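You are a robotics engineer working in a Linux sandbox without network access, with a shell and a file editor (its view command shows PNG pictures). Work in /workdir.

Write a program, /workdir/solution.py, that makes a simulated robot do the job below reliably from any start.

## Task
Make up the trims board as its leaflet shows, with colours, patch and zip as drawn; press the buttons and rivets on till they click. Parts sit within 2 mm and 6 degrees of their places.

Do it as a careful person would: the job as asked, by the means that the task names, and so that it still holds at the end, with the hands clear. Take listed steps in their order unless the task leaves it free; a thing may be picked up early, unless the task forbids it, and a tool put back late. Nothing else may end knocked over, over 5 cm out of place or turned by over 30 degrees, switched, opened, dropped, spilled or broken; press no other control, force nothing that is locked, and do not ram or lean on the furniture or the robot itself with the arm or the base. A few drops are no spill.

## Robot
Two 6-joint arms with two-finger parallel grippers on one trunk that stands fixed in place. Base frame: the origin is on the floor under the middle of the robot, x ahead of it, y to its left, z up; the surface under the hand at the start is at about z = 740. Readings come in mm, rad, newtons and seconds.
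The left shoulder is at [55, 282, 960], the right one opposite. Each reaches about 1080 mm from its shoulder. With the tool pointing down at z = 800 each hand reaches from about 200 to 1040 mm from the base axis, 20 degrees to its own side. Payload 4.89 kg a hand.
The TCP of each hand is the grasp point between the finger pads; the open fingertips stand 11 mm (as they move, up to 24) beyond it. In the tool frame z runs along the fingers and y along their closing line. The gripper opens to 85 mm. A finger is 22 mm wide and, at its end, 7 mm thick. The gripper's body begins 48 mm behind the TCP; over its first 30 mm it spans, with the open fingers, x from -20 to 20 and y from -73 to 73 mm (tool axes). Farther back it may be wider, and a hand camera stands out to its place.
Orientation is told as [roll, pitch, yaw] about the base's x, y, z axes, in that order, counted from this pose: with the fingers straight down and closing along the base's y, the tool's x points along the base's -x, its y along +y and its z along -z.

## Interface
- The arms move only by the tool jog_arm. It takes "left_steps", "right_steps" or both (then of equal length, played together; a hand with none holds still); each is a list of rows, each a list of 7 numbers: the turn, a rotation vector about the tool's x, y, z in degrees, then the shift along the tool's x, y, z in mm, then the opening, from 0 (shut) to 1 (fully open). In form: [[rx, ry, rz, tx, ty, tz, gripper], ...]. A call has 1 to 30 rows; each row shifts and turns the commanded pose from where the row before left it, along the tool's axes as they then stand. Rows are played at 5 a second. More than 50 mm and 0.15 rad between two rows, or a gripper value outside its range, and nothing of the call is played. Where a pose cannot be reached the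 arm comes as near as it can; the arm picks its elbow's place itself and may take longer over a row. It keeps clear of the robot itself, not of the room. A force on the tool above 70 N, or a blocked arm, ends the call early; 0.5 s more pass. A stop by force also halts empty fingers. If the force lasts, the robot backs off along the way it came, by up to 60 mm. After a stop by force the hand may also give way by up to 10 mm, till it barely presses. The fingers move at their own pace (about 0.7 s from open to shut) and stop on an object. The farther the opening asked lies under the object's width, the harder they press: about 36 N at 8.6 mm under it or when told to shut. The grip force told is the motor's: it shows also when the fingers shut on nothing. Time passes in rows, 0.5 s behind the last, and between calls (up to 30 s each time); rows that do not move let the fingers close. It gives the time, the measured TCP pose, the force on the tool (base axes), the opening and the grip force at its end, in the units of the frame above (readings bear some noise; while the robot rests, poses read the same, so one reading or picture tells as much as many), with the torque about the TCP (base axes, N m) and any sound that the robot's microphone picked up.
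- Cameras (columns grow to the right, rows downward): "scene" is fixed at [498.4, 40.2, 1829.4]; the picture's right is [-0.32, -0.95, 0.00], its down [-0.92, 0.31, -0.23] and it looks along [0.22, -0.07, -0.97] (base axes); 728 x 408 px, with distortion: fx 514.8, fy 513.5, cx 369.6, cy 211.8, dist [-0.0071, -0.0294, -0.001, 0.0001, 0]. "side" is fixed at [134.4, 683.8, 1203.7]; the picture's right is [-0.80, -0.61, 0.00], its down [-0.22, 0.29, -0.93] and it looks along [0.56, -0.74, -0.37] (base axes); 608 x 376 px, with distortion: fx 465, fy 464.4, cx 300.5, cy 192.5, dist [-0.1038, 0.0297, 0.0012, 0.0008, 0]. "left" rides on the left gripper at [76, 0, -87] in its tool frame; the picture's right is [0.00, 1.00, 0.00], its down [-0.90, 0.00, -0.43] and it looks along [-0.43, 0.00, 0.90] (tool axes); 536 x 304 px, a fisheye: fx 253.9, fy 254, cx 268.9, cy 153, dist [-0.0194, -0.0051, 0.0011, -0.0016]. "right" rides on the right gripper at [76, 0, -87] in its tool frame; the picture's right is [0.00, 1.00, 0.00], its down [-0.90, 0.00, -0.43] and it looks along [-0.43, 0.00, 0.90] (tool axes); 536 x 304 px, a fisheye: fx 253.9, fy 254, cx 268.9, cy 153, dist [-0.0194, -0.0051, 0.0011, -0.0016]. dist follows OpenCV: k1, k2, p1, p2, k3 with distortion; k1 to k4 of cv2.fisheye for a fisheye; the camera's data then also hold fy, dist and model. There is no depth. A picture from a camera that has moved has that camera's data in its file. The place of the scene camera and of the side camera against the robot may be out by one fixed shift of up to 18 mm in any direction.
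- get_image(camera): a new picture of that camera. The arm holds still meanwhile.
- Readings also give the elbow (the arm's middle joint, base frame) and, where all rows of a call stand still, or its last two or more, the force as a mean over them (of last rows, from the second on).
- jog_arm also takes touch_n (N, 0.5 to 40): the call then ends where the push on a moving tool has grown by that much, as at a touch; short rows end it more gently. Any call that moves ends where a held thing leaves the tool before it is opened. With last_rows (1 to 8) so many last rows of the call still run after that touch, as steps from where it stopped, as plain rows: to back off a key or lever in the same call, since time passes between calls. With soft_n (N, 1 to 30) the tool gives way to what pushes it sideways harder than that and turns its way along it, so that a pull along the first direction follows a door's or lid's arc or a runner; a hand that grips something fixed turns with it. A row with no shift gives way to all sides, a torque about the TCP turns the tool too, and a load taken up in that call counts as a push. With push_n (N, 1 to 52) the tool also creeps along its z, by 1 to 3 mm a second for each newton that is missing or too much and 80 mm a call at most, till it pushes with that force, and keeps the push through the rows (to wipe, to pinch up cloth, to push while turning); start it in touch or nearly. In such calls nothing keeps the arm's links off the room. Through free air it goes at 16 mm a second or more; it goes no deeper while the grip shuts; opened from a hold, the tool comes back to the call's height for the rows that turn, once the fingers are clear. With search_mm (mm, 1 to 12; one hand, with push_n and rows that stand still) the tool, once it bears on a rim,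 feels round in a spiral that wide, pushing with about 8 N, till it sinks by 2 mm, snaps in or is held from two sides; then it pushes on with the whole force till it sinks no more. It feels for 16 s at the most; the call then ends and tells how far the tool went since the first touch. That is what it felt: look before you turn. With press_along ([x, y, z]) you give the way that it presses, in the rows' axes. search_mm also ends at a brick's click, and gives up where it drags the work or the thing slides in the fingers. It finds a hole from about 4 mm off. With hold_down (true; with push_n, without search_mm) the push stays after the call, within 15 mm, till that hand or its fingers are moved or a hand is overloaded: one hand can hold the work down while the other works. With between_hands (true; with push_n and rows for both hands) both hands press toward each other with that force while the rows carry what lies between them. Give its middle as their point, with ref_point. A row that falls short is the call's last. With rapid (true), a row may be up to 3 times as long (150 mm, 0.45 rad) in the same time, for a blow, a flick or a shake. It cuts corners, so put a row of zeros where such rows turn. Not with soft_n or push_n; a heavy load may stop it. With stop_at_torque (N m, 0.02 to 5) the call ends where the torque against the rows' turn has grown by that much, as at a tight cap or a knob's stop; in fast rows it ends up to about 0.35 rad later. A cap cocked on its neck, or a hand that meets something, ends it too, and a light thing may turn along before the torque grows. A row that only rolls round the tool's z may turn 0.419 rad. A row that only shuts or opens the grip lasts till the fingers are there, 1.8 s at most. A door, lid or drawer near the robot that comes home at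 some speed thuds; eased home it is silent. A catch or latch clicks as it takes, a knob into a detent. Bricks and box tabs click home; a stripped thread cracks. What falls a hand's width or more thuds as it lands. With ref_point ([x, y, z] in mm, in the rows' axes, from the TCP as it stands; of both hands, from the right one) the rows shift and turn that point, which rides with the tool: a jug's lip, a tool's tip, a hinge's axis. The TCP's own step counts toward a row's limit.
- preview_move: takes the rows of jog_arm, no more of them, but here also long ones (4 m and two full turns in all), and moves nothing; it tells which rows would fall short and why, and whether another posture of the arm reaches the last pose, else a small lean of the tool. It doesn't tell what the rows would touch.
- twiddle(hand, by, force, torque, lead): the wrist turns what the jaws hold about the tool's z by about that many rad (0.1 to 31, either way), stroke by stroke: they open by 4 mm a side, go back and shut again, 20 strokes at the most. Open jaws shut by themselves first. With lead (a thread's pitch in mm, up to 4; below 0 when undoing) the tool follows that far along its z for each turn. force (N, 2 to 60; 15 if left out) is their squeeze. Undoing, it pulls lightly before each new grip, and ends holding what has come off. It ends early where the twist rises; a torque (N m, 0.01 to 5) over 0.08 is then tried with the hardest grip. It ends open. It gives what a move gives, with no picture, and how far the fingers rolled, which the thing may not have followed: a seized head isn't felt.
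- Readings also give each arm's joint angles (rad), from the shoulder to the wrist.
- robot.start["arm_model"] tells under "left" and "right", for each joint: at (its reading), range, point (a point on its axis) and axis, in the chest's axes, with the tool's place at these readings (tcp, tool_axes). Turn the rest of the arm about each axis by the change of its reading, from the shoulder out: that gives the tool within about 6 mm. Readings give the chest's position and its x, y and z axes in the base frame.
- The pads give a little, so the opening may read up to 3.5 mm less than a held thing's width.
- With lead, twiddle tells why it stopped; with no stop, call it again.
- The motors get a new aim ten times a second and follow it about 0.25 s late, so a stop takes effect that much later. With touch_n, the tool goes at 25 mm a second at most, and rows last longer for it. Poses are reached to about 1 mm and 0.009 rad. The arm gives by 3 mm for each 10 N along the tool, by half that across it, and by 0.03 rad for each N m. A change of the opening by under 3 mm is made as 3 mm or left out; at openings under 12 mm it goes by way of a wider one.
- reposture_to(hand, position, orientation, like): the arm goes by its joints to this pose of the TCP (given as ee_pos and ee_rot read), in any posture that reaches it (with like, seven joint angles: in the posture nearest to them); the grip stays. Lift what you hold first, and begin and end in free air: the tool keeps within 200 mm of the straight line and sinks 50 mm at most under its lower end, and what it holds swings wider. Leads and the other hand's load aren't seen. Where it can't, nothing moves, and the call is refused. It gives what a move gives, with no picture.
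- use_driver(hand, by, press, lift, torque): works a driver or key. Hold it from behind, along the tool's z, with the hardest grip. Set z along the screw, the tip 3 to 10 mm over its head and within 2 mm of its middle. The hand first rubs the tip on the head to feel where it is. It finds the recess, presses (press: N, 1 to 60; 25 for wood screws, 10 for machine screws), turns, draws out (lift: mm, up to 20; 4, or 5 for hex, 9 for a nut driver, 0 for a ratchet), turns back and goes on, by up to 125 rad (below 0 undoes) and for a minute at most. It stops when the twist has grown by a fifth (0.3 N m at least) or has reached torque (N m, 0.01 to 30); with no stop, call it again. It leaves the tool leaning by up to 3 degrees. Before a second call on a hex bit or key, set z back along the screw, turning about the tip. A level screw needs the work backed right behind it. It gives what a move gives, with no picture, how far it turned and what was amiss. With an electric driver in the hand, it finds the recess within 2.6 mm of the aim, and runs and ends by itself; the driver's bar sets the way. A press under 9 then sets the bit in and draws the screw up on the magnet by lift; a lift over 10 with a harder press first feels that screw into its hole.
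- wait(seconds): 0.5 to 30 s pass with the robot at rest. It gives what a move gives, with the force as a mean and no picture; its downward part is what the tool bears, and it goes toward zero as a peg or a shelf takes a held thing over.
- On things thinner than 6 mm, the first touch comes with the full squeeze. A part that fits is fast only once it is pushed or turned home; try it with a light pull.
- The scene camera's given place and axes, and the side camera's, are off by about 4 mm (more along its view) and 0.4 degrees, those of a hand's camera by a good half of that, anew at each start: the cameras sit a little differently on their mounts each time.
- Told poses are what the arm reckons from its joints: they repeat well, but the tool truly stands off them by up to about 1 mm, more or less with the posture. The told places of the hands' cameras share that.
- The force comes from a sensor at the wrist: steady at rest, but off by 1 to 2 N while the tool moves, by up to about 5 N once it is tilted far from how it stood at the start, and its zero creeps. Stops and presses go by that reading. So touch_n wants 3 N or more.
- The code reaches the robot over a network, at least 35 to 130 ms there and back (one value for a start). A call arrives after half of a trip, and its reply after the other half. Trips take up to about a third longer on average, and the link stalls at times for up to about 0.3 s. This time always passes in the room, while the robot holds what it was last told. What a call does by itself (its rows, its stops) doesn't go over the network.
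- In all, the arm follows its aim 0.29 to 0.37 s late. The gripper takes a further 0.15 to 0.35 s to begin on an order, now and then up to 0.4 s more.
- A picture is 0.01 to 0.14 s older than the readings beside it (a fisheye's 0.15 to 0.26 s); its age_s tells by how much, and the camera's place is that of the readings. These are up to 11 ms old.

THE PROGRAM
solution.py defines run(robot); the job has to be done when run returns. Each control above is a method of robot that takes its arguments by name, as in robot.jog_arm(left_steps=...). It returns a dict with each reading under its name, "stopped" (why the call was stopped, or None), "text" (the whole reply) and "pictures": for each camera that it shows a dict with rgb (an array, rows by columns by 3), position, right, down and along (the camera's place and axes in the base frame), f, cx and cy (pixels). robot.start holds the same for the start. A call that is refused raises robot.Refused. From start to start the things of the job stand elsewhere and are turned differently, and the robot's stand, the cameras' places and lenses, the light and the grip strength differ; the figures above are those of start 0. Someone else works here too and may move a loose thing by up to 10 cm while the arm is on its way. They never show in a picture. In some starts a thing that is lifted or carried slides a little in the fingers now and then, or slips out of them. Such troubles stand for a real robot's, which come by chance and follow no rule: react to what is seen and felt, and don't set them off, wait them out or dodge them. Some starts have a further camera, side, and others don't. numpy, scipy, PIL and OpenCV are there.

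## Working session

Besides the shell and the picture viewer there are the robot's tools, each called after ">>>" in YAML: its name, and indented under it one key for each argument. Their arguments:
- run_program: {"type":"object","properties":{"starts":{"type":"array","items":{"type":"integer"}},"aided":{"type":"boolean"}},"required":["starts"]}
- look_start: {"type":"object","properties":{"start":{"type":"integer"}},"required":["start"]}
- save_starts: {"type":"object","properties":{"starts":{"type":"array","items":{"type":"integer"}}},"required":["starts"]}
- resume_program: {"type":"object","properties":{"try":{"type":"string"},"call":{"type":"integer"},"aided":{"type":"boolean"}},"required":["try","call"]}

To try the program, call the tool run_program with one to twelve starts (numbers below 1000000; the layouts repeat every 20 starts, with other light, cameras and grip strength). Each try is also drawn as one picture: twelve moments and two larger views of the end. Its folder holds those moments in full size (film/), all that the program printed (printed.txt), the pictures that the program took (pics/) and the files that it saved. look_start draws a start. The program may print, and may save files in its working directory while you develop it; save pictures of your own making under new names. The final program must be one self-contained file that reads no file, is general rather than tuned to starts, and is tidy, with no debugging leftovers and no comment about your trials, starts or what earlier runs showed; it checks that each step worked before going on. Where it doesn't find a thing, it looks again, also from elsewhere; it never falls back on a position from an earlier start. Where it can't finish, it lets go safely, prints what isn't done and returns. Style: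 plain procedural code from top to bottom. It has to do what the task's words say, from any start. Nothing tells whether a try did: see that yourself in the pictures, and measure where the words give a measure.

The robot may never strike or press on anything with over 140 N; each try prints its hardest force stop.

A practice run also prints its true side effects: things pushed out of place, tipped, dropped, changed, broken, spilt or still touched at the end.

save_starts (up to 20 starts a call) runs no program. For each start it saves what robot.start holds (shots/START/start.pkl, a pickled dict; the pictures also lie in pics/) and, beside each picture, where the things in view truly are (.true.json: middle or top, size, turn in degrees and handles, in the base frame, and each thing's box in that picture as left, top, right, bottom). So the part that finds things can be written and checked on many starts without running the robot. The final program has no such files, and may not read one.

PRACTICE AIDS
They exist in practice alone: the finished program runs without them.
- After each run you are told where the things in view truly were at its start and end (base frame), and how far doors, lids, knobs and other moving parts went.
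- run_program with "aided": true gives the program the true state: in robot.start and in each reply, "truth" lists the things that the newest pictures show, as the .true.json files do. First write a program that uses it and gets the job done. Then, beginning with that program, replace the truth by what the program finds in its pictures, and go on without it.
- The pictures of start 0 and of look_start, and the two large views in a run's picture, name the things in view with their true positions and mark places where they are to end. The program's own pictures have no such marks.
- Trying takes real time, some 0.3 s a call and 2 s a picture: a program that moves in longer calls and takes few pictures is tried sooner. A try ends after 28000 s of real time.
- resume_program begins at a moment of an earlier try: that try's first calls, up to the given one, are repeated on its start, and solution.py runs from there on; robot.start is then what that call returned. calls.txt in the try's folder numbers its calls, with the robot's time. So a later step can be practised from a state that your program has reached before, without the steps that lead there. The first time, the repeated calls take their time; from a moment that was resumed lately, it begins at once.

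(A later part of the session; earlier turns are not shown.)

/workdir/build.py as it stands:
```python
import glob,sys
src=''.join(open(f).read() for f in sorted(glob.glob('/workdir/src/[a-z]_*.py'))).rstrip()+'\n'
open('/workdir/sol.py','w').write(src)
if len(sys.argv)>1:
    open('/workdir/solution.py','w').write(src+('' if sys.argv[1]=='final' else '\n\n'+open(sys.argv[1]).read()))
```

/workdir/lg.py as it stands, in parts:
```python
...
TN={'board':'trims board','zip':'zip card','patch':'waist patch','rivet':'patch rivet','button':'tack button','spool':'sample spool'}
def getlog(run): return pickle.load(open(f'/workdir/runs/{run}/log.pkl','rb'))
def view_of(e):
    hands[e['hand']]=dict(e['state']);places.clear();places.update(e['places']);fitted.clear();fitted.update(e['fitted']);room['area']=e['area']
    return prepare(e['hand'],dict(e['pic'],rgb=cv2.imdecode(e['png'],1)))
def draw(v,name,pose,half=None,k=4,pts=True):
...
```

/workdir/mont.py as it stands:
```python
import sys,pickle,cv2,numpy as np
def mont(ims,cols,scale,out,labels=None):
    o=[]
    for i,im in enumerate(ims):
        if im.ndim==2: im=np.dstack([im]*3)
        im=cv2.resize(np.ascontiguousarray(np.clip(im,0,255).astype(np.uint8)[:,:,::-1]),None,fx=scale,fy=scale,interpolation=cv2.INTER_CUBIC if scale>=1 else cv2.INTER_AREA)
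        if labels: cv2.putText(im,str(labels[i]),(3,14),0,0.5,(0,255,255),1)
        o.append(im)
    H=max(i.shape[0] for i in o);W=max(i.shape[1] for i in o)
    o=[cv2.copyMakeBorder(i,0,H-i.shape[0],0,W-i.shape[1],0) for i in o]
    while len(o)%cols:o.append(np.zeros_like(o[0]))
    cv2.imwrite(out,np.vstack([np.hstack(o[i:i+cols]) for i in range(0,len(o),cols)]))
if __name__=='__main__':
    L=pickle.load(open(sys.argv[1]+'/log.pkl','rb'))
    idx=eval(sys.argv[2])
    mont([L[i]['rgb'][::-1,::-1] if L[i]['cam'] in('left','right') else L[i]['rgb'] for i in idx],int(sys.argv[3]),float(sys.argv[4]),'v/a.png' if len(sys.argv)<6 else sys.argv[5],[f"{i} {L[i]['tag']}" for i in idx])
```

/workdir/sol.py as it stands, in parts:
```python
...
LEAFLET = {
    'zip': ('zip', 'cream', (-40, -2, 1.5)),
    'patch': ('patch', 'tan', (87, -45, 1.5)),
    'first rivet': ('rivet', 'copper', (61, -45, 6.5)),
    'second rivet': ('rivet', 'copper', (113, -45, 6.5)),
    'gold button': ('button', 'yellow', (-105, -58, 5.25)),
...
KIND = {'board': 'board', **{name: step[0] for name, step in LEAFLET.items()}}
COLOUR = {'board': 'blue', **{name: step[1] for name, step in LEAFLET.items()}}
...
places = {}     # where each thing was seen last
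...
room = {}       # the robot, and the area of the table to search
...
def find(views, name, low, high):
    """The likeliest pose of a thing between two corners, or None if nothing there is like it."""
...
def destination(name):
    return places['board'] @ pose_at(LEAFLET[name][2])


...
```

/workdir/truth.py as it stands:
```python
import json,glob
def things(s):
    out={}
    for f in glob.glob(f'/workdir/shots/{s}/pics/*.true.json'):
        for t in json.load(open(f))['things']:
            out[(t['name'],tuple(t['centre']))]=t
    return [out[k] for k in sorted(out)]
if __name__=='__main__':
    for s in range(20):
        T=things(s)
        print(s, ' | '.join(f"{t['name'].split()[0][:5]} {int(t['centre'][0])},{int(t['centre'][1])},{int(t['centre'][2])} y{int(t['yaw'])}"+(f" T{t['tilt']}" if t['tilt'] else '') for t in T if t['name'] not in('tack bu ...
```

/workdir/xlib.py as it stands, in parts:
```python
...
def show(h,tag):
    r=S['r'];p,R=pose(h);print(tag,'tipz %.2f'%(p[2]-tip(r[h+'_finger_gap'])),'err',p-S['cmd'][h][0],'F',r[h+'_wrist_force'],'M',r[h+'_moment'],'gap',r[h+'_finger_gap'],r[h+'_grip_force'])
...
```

>>> run_program:
  starts: [0,1,2,3,4,5]
  aided: true

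```text
start 0: the program ran to its end; ended at 474 s after 292 calls; force stops 0; side effects: tr thread0 is still touched; picture: runs/011_start0/film.png
truly, at the start (base frame, mm): trims board middle [654.0, -29.0, 761.0], turned 92.0 degrees; sample spool middle [778.0, -370.0, 775.0], turned 149.0 degrees; sample spool middle [671.0, -209.0, 775.0], turned 98.0 degrees; sample spool middle [639.0, -368.0, 755.0], turned 90.0 degrees; waist patch middle [676.0, 242.0, 758.0], turned -106.0 degrees; zip card middle [723.0, -291.0, 761.0], turned -86.0 degrees; tack button middle [774.0, 240.0, 761.0], turned -106.0 degrees; tack button middle [801.0, 337.0, 761.0], turned -106.0 degrees; tack button middle [761.0, 192.0, 761.0], turned -106.0 degrees; tack button middle [788.0, 288.0, 761.0], turned -106.0 degrees; patch rivet middle [710.0, 362.0, 759.0], turned -106.0 degrees; patch rivet middle [698.0, 319.0, 759.0], turned -106.0 degrees; button board middle [728.0, 279.0, 749.0], turned -106.0 degrees; spool board middle [768.0, -288.0, 750.0], turned -86.0 degrees
truly, at the end (base frame, mm): trims board middle [654.0, -29.0, 761.0], turned 92.0 degrees; sample spool middle [469.0, -479.0, 993.0], turned 145.0 degrees; sample spool middle [671.0, -209.0, 775.0], turned 98.0 degrees; sample spool middle [639.0, -368.0, 755.0], turned 90.0 degrees; waist patch middle [695.0, 59.0, 755.0], turned 92.0 degrees; zip card middle [657.0, -68.0, 758.0], turned 93.0 degrees; tack button middle [716.0, -132.0, 759.0], turned -153.0 degrees; tack button middle [714.0, -90.0, 759.0], turned -154.0 degrees; tack button middle [713.0, -48.0, 759.0], turned -103.0 degrees; tack button middle [711.0, -6.0, 759.0], turned -44.0 degrees; patch rivet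 middle [696.0, 34.0, 761.0], turned -53.0 degrees; patch rivet middle [695.0, 86.0, 761.0], turned -43.0 degrees; button board middle [728.0, 279.0, 749.0], turned -106.0 degrees; spool board middle [768.0, -288.0, 750.0], turned -86.0 degrees
Stopped: the yellow spool does not go on.
Not done: yellow spool, white spool, green spool

start 1: the program ran to its end; ended at 522 s after 320 calls; force stops 0; side effects: tr thread0 is still touched; picture: runs/011_start1/film.png
truly, at the start (base frame, mm): trims board middle [800.0, -133.0, 761.0], turned 152.0 degrees; sample spool middle [899.0, -493.0, 775.0], turned 139.0 degrees; sample spool middle [941.0, -368.0, 775.0], turned 141.0 degrees; sample spool middle [782.0, -450.0, 775.0], turned 46.0 degrees; waist patch middle [831.0, 107.0, 758.0], turned -91.0 degrees; zip card middle [832.0, -412.0, 761.0], turned -88.0 degrees; tack button middle [926.0, 130.0, 761.0], turned -91.0 degrees; tack button middle [928.0, 230.0, 761.0], turned -91.0 degrees; tack button middle [925.0, 80.0, 761.0], turned -91.0 degrees; tack button middle [927.0, 180.0, 761.0], turned -91.0 degrees; patch rivet middle [833.0, 232.0, 759.0], turned -91.0 degrees; patch rivet middle [832.0, 187.0, 759.0], turned -91.0 degrees; button board middle [872.0, 156.0, 749.0], turned -91.0 degrees; spool board middle [877.0, -411.0, 750.0], turned -88.0 degrees
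truly, at the end (base frame, mm): trims board middle [800.0, -133.0, 761.0], turned 152.0 degrees; sample spool middle [469.0, -482.0, 990.0], turned 143.0 degrees; sample spool middle [941.0, -368.0, 775.0], turned 141.0 degrees; sample spool middle [782.0, -450.0, 775.0], turned 46.0 degrees; waist patch middle [744.0, -53.0, 755.0], turned 152.0 degrees; zip card middle [836.0, -150.0, 758.0], turned 152.0 degrees; tack button middle [920.0, -131.0, 759.0], turned -48.0 degrees; tack button middle [882.0, -111.0, 759.0], turned -58.0 degrees; tack button middle [845.0, -92.0, 759.0], turned -89.0 degrees; tack button middle [808.0, -72.0, 759.0], turned -79.0 degrees; patch rivet middle [767.0, -65.0, 761.0], turned 21.0 degrees; patch rivet middle [721.0, -40.0, 761.0], turned 31.0 degrees
Stopped: the yellow spool does not go on.
Not done: yellow spool, white spool, green spool

start 2: the program ran to its end; ended at 472 s after 291 calls; force stops 0; side effects: none; picture: runs/011_start2/film.png
truly, at the start (base frame, mm): trims board middle [674.0, 48.0, 761.0], turned -14.0 degrees; sample spool middle [810.0, -290.0, 775.0], turned 129.0 degrees; sample spool middle [773.0, -125.0, 775.0], turned 150.0 degrees; sample spool middle [720.0, -200.0, 775.0], turned 107.0 degrees; waist patch middle [653.0, 336.0, 758.0], turned -107.0 degrees; zip card middle [665.0, -210.0, 761.0], turned -82.0 degrees; tack button middle [751.0, 332.0, 761.0], turned -107.0 degrees; tack button middle [781.0, 427.0, 761.0], turned -107.0 degrees; tack button middle [736.0, 284.0, 761.0], turned -107.0 degrees; tack button middle [766.0, 380.0, 761.0], turned -107.0 degrees; patch rivet middle [690.0, 456.0, 759.0], turned -107.0 degrees; patch rivet middle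 [677.0, 413.0, 759.0], turned -107.0 degrees; button board middle [706.0, 372.0, 749.0], turned -107.0 degrees; spool board middle [710.0, -204.0, 750.0], turned -82.0 degrees; tension bar leaflet middle [954.0, 295.0, 873.0], turned -90.0 degrees
truly, at the end (base frame, mm): trims board middle [674.0, 48.0, 761.0], turned -14.0 degrees; sample spool middle [810.0, -290.0, 775.0], turned 129.0 degrees; sample spool middle [773.0, -125.0, 775.0], turned 150.0 degrees; sample spool middle [720.0, -200.0, 775.0], turned 107.0 degrees; waist patch middle [747.0, -18.0, 755.0], turned -14.0 degrees; zip card middle [634.0, 55.0, 758.0], turned -14.0 degrees; tack button middle [558.0, 17.0, 759.0], turned 98.0 degrees; tack button middle [598.0, 7.0, 759.0], turned 99.0 degrees; tack button middle [639.0, -4.0, 759.0], turned 98.0 degrees; tack button middle [680.0, -14.0, 759.0], turned -151.0 degrees; patch rivet middle [772.0, -24.0, 761.0], turned -131.0 degrees; patch rivet middle [722.0, -11.0, 761.0], turned -151.0 degrees; button board middle [706.0, 372.0, 749.0], turned -107.0 degrees
Stopped: the yellow spool is nowhere to be seen.
Not done: yellow spool, white spool, green spool

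start 3: the program ran to its end; ended at 329 s after 187 calls; force stops 0; side effects: tr stud1 is still touched; picture: runs/011_start3/film.png
truly, at the start (base frame, mm): trims board middle [690.0, -95.0, 761.0], turned 3.0 degrees; sample spool middle [843.0, -272.0, 755.0], turned -34.0 degrees; sample spool middle [864.0, -375.0, 775.0], turned 53.0 degrees; sample spool middle [829.0, -449.0, 775.0], turned 122.0 degrees; waist patch middle [749.0, 85.0, 758.0], turned -79.0 degrees; zip card middle [723.0, -359.0, 761.0], turned -128.0 degrees; tack button middle [837.0, 129.0, 761.0], turned -79.0 degrees; tack button middle [817.0, 227.0, 761.0], turned -79.0 degrees; tack button middle [847.0, 80.0, 761.0], turned -79.0 degrees; tack button middle [827.0, 178.0, 761.0], turned -79.0 degrees; patch rivet middle [724.0, 208.0, 759.0], turned -79.0 degrees; patch rivet middle [733.0, 164.0, 759.0], turned -79.0 degrees; spool board middle [759.0, -387.0, 750.0], turned -128.0 degrees; button board middle [778.0, 142.0, 749.0], turned -79.0 degrees
truly, at the end (base frame, mm): trims board middle [690.0, -95.0, 761.0], turned 3.0 degrees; sample spool middle [843.0, -272.0, 755.0], turned -34.0 degrees; sample spool middle [864.0, -375.0, 775.0], turned 53.0 degrees; sample spool middle [829.0, -449.0, 775.0], turned 122.0 degrees; waist patch middle [779.0, -135.0, 755.0], turned 3.0 degrees; zip card middle [651.0, -99.0, 758.0], turned 3.0 degrees; tack button middle [588.0, -158.0, 759.0], turned 144.0 degrees; tack button middle [469.0, 480.0, 996.0], turned -79.0 degrees; tack button middle [847.0, 80.0, 761.0], turned -79.0 degrees; tack button middle [827.0, 178.0, 761.0], turned -79.0 degrees; patch rivet middle [806.0, -134.0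, 761.0], turned -76.0 degrees; patch rivet middle [754.0, -137.0, 761.0], turned -107.0 degrees; spool board middle [759.0, -387.0, 750.0], turned -128.0 degrees
Stopped: the silver button is not straight in the fingers.
Not done: silver button, black button, red button, yellow spool, white spool, green spool

start 4: the program ran to its end; ended at 122 s after 64 calls; force stops 0; side effects: none; picture: runs/011_start4/film.png
truly, at the start (base frame, mm): trims board middle [757.0, 44.0, 761.0], turned 11.0 degrees; sample spool middle [859.0, -335.0, 775.0], turned -160.0 degrees; sample spool middle [781.0, -308.0, 775.0], turned -167.0 degrees; sample spool middle [719.0, -161.0, 775.0], turned 58.0 degrees; waist patch middle [785.0, 229.0, 758.0], turned -86.0 degrees; zip card middle [755.0, -217.0, 761.0], turned -106.0 degrees; tack button middle [878.0, 261.0, 761.0], turned -86.0 degrees; tack button middle [871.0, 360.0, 761.0], turned -86.0 degrees; tack button middle [882.0, 211.0, 761.0], turned -86.0 degrees; tack button middle [875.0, 310.0, 761.0], turned -86.0 degrees; patch rivet middle [776.0, 353.0, 759.0], turned -86.0 degrees; patch rivet middle [780.0, 308.0, 759.0], turned -86.0 degrees; spool board middle [798.0, -230.0, 750.0], turned -106.0 degrees; button board middle [822.0, 281.0, 749.0], turned -86.0 degrees
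truly, at the end (base frame, mm): trims board middle [757.0, 44.0, 761.0], turned 11.0 degrees; sample spool middle [859.0, -335.0, 775.0], turned -160.0 degrees; sample spool middle [781.0, -308.0, 775.0], turned -167.0 degrees; sample spool middle [719.0, -161.0, 775.0], turned 58.0 degrees; waist patch middle [796.0, 169.0, 757.0], turned -63.0 degrees; zip card middle [718.0, 35.0, 758.0], turned 11.0 degrees; tack button middle [878.0, 261.0, 761.0], turned -86.0 degrees; tack button middle [871.0, 360.0, 761.0], turned -86.0 degrees; tack button middle [882.0, 211.0, 761.0], turned -86.0 degrees; tack button middle [875.0, 310.0, 761.0], turned -86.0 degrees; patch rivet middle [776.0, 353.0, 759.0], turned -86.0 degrees; patch rivet middle [780.0, 308.0, 759.0], turned -86.0 degrees
Stopped: the left arm did not get there: stopped in row 6 (left hand): the held thing left the tool; the commanded pose is now the measured one.
Not done: patch, first rivet, second rivet, gold button, silver button, black button, red button, yellow spool, white spool, green spool

start 5: the program ran to its end; ended at 222 s after 127 calls; force stops 0; side effects: none; picture: runs/011_start5/film.png
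truly, at the start (base frame, mm): trims board middle [760.0, -32.0, 761.0], turned -151.0 degrees; sample spool middle [862.0, -345.0, 775.0], turned -91.0 degrees; sample spool middle [914.0, -242.0, 775.0], turned -93.0 degrees; sample spool middle [911.0, -307.0, 775.0], turned -93.0 degrees; waist patch middle [817.0, 190.0, 758.0], turned -92.0 degrees; zip card middle [816.0, -302.0, 761.0], turned -93.0 degrees; tack button middle [913.0, 212.0, 761.0], turned -92.0 degrees; tack button middle [916.0, 312.0, 761.0], turned -92.0 degrees; tack button middle [912.0, 163.0, 761.0], turned -92.0 degrees; tack button middle [914.0, 262.0, 761.0], turned -92.0 degrees; patch rivet middle [821.0, 315.0, 759.0], turned -92.0 degrees; patch rivet middle [820.0, 270.0, 759.0], turned -92.0 degrees; button board middle [859.0, 239.0, 749.0], turned -92.0 degrees; spool board middle [861.0, -304.0, 750.0], turned -93.0 degrees
truly, at the end (base frame, mm): trims board middle [760.0, -32.0, 761.0], turned -151.0 degrees; sample spool middle [862.0, -345.0, 775.0], turned -91.0 degrees; sample spool middle [914.0, -242.0, 775.0], turned -93.0 degrees; sample spool middle [911.0, -307.0, 775.0], turned -93.0 degrees; waist patch middle [662.0, -35.0, 755.0], turned -151.0 degrees; zip card middle [793.0, -10.0, 758.0], turned -151.0 degrees; tack button middle [913.0, 212.0, 761.0], turned -92.0 degrees; tack button middle [916.0, 312.0, 761.0], turned -92.0 degrees; tack button middle [912.0, 163.0, 761.0], turned -92.0 degrees; tack button middle [914.0, 262.0, 761.0], turned -92.0 degrees; patch rivet middle [685.0, -22.0, 761.0], turned 27.0 degrees; patch rivet middle [639.0, -48.0, 762.0], turned 107.0 degrees
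Stopped: the second rivet is not in its place.
Not done: second rivet, gold button, silver button, black button, red button, yellow spool, white spool, green spool
```

```bash
cd /workdir; for s in 0 1 2 3 4 5; do echo "--- $s"; grep survey runs/011_start$s/dev.txt; grep -v "press z\|  board" runs/011_start$s/dev.txt | awk '/==/{b=""} {b=b"\n"$0} END{print b}' | cut -c1-170 | head -12; done
```

```text
--- 0
  53.5 survey pic 13 []

 413.6 == yellow spool
 424.6   approach pic 61 right [ 0.  0. -0.] sh 0.94 true-est [-0.87 -0.6  -0.5 ] z 775.0 tilt 0
 431.7   picked gap 31.1
 436.9   load pic 62 slip [-1.67  0.06  0.41] [-0.07  2.38  0.  ] sh 1.00 true-est [-0.16 -1.6  -0.71] z 856.0 tilt 0
 439.4   load pic 63 slip [-0.57  0.03  0.45] [ 0.03 -0.21  0.  ] sh 1.00 true-est [-1.01 -1.63 -1.2 ] z 823.0 tilt 3
 446.3   thread False err [ 0.51  1.1  29.  ] [ 0.28 -0.24 -0.43] F [-0.4 -0.4 13.1]
 448.9   load pic 64 slip [0.77 0.23 0.42] [-0.1  -2.06 -0.  ] sh 0.98 true-est [-0.47 -1.9  -0.63] z 856.0 tilt 4
 451.5   load pic 65 slip [-0.17  0.09  0.37] [-0.05 -0.15 -0.  ] sh 0.98 true-est [-0.65 -1.4  -1.53] z 822.0 tilt 3
 457.8   thread False err [ 0.84  0.42 29.34] [ 0.02  0.19 -0.02] F [-2.3 -0.3 13.5]
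 460.4   load pic 66 slip [-0.21  0.08  0.39] [-0.    0.01  0.  ] sh 0.97 true-est [-1.   -1.25 -1.63] z 855.0 tilt 3
 462.9   load pic 67 slip [-0.17 -0.15  0.12] [ 0.07 -0.23 -0.  ] sh 0.97 true-est [-1.21 -2.26 -2.35] z 821.0 tilt 3
--- 1
 105.7 survey pic 25 []

 460.9 == yellow spool
 469.9    new place topstitch cone [1310.0, -395.0, 798.0] -90.0 0
 469.9    new place topstitch cone [1310.0, -500.0, 798.0] -90.0 0
 472.9   approach pic 73 right [ 0.  0. -0.] sh 0.90 true-est [-0.72 -0.05 -0.5 ] z 775.0 tilt 0
 480.4   picked gap 30.8
 484.5   load pic 74 slip [-1.93 -0.02  0.23] [0.02 2.97 0.  ] sh 0.90 true-est [ 1.75 -1.84  0.17] z 857.0 tilt 0
 487.1   load pic 75 slip [-0.21  0.18  0.38] [-0.14 -0.25  0.  ] sh 1.00 true-est [ 1.03 -1.84 -0.32] z 823.0 tilt 3
 493.2   thread False err [ 0.47 -0.71 28.42] [-0.23 -0.21  0.07] F [-1.  -1.6 10.9]
 496.0   load pic 76 slip [-0.5   0.08  0.41] [-0.02  1.37  0.  ] sh 0.98 true-est [ 1.24 -2.24 -0.23] z 856.0 tilt 1
 498.6   load pic 77 slip [-0.21 -0.13  0.43] [-0.08 -0.12 -0.  ] sh 0.97 true-est [ 1.97 -2.37 -1.43] z 823.0 tilt 2
 505.6   thread False err [ 0.84 -0.11 28.93] [-0.2  -0.27 -0.04] F [ 1.4 -1.5  9.2]
--- 2
 107.1 survey pic 25 ['yellow spool MISSING']

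 466.7 == yellow spool
 466.7 TROUBLE fit the yellow spool is nowhere to be seen pic 73
 471.6 END cpu 37 pics 74 ['green spool', 'white spool', 'yellow spool']
--- 3
  55.9 survey pic 13 []

 288.2 == silver button
 297.8   approach pic 43 left [ 0.  0. -0.] sh 0.98 true-est [-0.63  1.38 -0.25] z 761.0 tilt 0
 304.5   picked gap 19.6
 310.7   load pic 44 slip [ 2.3  -0.02  0.  ] [0. 0. 0.] sh 0.52 true-est [2.23 2.82 0.65] z 834.0 tilt 0
 313.7   load pic 45 slip [0.06 0.01 0.  ] [0. 0. 0.] sh 0.54 true-est [2.87 2.46 0.25] z 779.0 tilt 0
 320.7   thread False err [0.31 0.01 5.9 ] [-0.24  0.17  0.04] F [-2.9  3.2 13.9]
 323.7 TROUBLE measure_load the silver button is not straight in the fingers pic 46
 329.1 END cpu 24 pics 47 ['black button', 'green spool', 'red button', 'silver button', 'white spool', 'yellow spool']
--- 4
  53.5 survey pic 13 []

  97.4 == patch
 108.8   approach pic 20 left [  0.     0.   -86.15] sh 0.96 true-est [-0.37  1.13 -0.5 ] z 758.0 tilt 0
 114.9   picked gap 50.1
 117.8     ['line_up', 'move'] ['stopped in row 6 (left hand): the held thing left the tool; the commanded pose is now the measured o']
 117.8 TROUBLE move the left arm did not get there: stopped in row 6 (left hand): the held thing left the tool; the commanded pose is now the measured one pic 20
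 122.0 END cpu 15 pics 21 ['black button', 'first rivet', 'gold button', 'green spool', 'patch', 'red button', 'second rivet', 'silver button', 'white spool', 'yellow spo
--- 5
  53.1 survey pic 13 ['black button off 3', 'yellow spool off 3']

 180.8 == second rivet
 189.7   approach pic 31 left [ 0.  0. -0.] sh 0.98 true-est [ 0.45  0.2  -0.5 ] z 759.0 tilt 0
 196.1   picked gap 13.7
 202.6   load pic 32 slip [0.58 0.08 0.  ] [0. 0. 0.] sh 0.71 true-est [ 0.04 -0.02 -0.6 ] z 834.0 tilt 1
 205.3   load pic 33 slip [0.11 0.04 0.  ] [0. 0. 0.] sh 0.65 true-est [ 0.83  0.36 -0.3 ] z 778.0 tilt 1
 211.4   thread True err [0.39 0.05 1.3 ] [-0.02  0.05 -0.19] F [-1.   1.3  6. ]
 215.6    new place patch rivet [639.0, -48.0, 762.0] 107.0 0
 215.6 TROUBLE check_place the second rivet is not in its place pic 34
 221.5 END cpu 22 pics 35 ['black button', 'gold button', 'green spool', 'red button', 'second rivet', 'silver button', 'white spool', 'yellow spool']
```

```bash
cd /workdir && rm -f v/a.png && cat > show.py <<'EOF'
from lg import *
# usage: show.py cols half k run:i,i ...
ims=[];lab=[];cols,half,k=map(int,sys.argv[1:4])
for a in sys.argv[4:]:
    run,idx=a.split(':');L=getlog(run.replace('_','_start'))
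    for i in map(int,idx.split(',')):
        e=L[i];v=view_of(e);n=e['name']
        v['rgb']=(255*(v['rgb']/255)**.75).astype(np.uint8)
        if half==0: ims.append(cv2.resize(v['rgb'][::-1,::-1],None,fx=k,fy=k));lab.append(f'{run} {i}');continue
        est=destination(n) if 'check_place' in e['stack'] else places[n] if n in places else v['tool']@e['state']['load'][1]
        ims.append(draw(v,n,est,half,k));lab.append(f'{run} {i}')
mont(ims,cols,1,'v/a.png',lab)
EOF
python3 show.py 3 70 3 011_0:62 011_1:74 011_3:43,44,45 011_5:34
```

```text
(no output)
```

View /workdir/v/a.png

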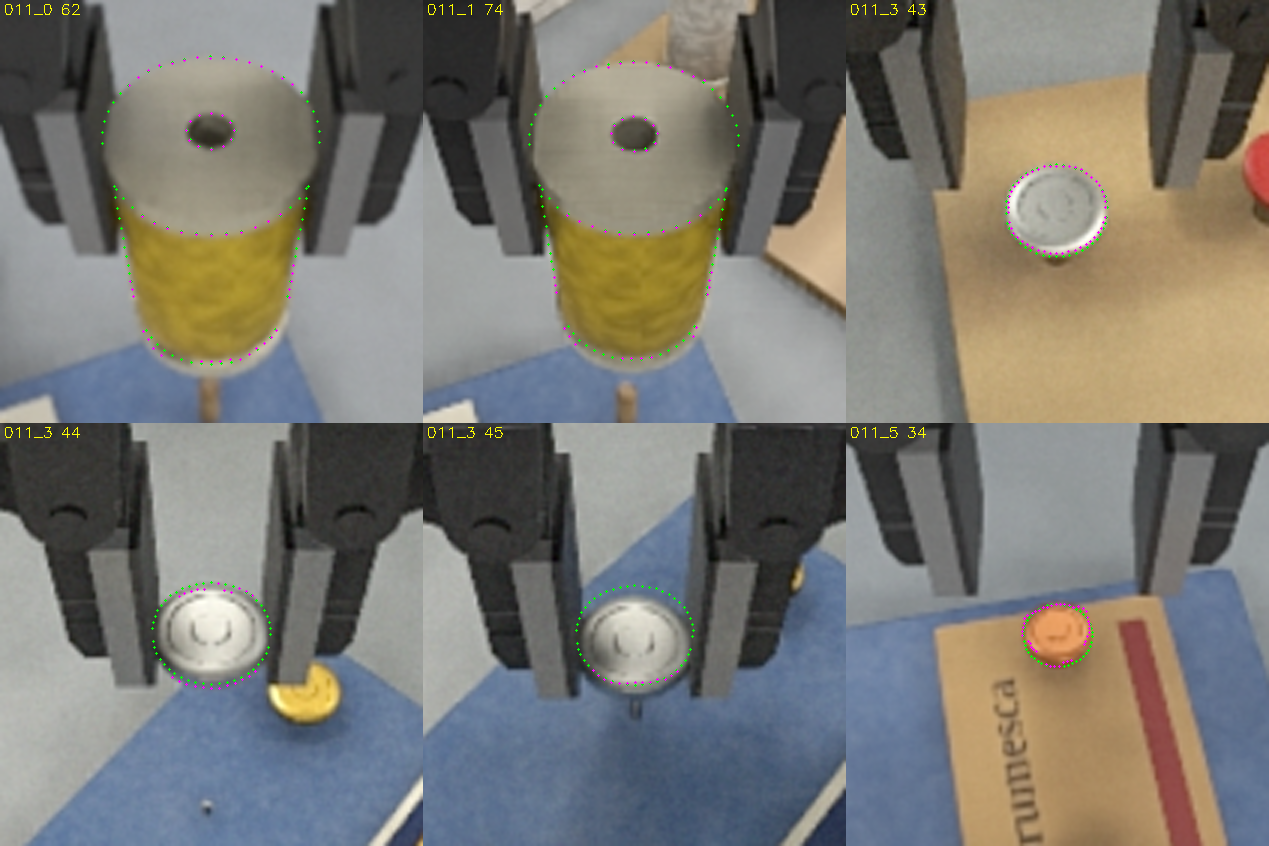

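View /workdir/runs/011_start4/film.png

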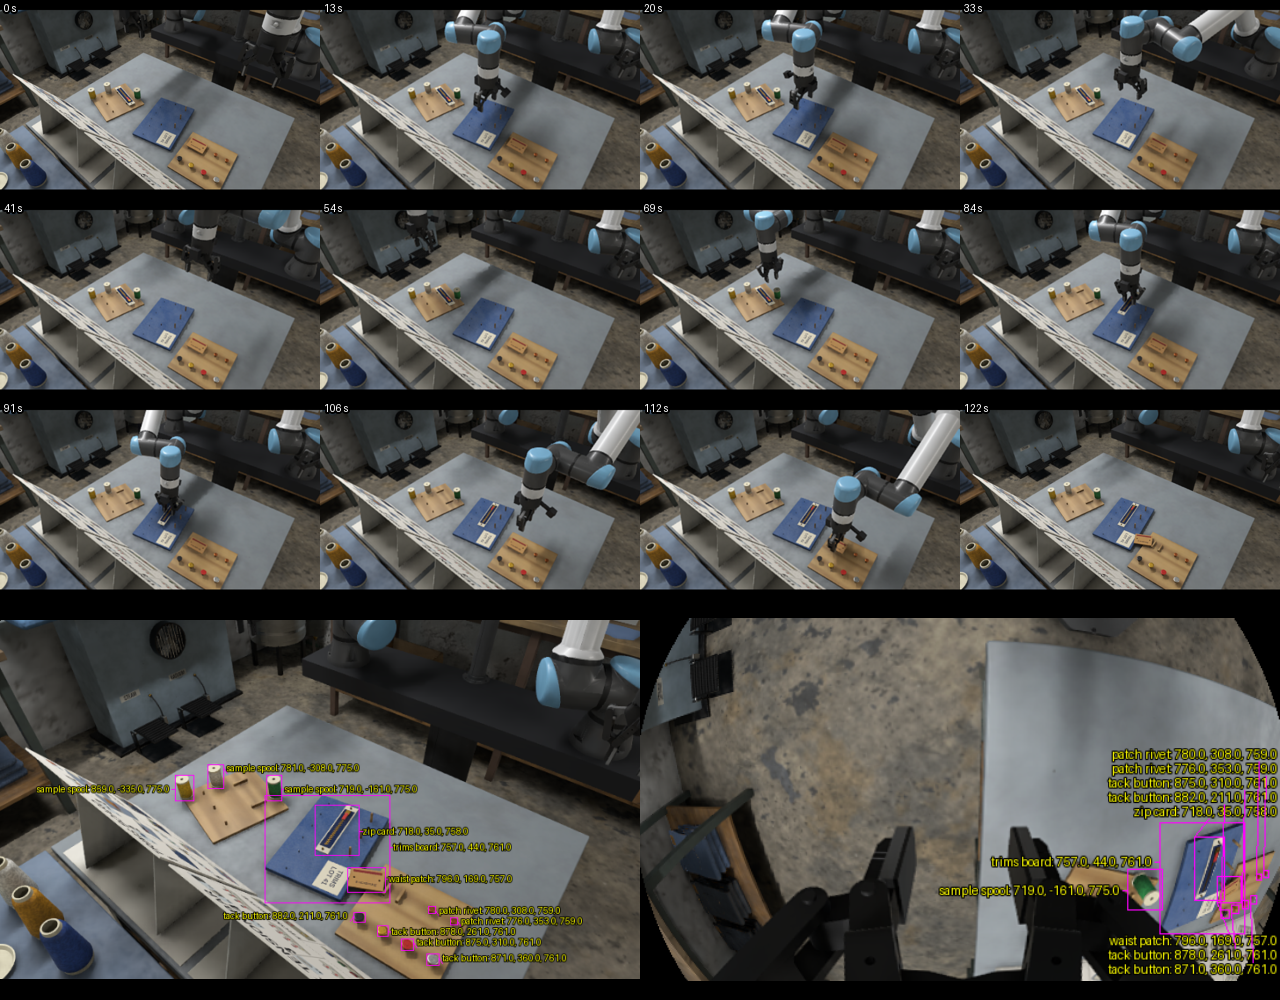

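```bash
cd /workdir && rm -f v/a.png && cat > t7.py <<'EOF'
from lg import *
from truth import things
DBG=[];_s,_t=sol.search,sol.settle
def s(*a,**k):
    r=_s(*a,**k);DBG.append([*r[1][:3,3],r[0],0]);return r
def t(*a,**k):
    r=_t(*a,**k);DBG[-1][4]=r[1];return r
sol.search,sol.settle=s,t
for r in sorted(sum([glob.glob('runs/'+a) for a in sys.argv[1:]],[])):
    r=r[5:];L=getlog(r);n=int(r.split('start')[1])%20;T=things(n)
    V=[view_of(e) for e in [e for e in L if 'survey' in e['stack']][:4]];t0=time.time()
    for name in sorted(LEAFLET,key=lambda n:COLOUR[n] in('white','silver')):
        del DBG[:];P=find(V,name,*room['area']);d=' '.join('%d,%d,%d:%.2f/%.2f'%tuple(d) for d in DBG)
        if P is None: print(r,name,'NONE',d);continue
        places[name]=P
        q=min([t for t in T if t['name']==TN[KIND[name]]],key=lambda t:norm(t['centre'][:2]-P[:2,3]));e=norm(q['centre']-P[:3,3])
        if e>4.5: print(r,name,'%.0f'%e,q['centre'],d,flush=True)
EOF
python3 t7.py '01[01]*'; python3 show.py 2 0 1 011_2:10,11,12,13 011_1:12,13
```

```text
011_start1 white spool NONE 820,-480,775:0.25/0.00 822,-480,767:0.26/0.32 658,339,781:0.23/0.00 1007,-90,755:0.39/0.55 1015,-542,763:0.40/0.29 1010,-543,769:0.40/0.23
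011_start2 yellow spool NONE 808,-290,775:0.19/0.00 795,-295,767:0.16/0.00 803,-290,781:0.20/0.00 812,-288,755:0.32/0.38 807,-287,763:0.29/0.32 802,-287,769:0.26/0.28
011_start2 white spool NONE 744,-388,775:0.26/0.24 744,-391,767:0.22/0.00 737,-384,781:0.28/0.21 780,-121,755:0.58/0.59 402,541,763:0.31/0.22 856,-335,769:0.39/0.38
```

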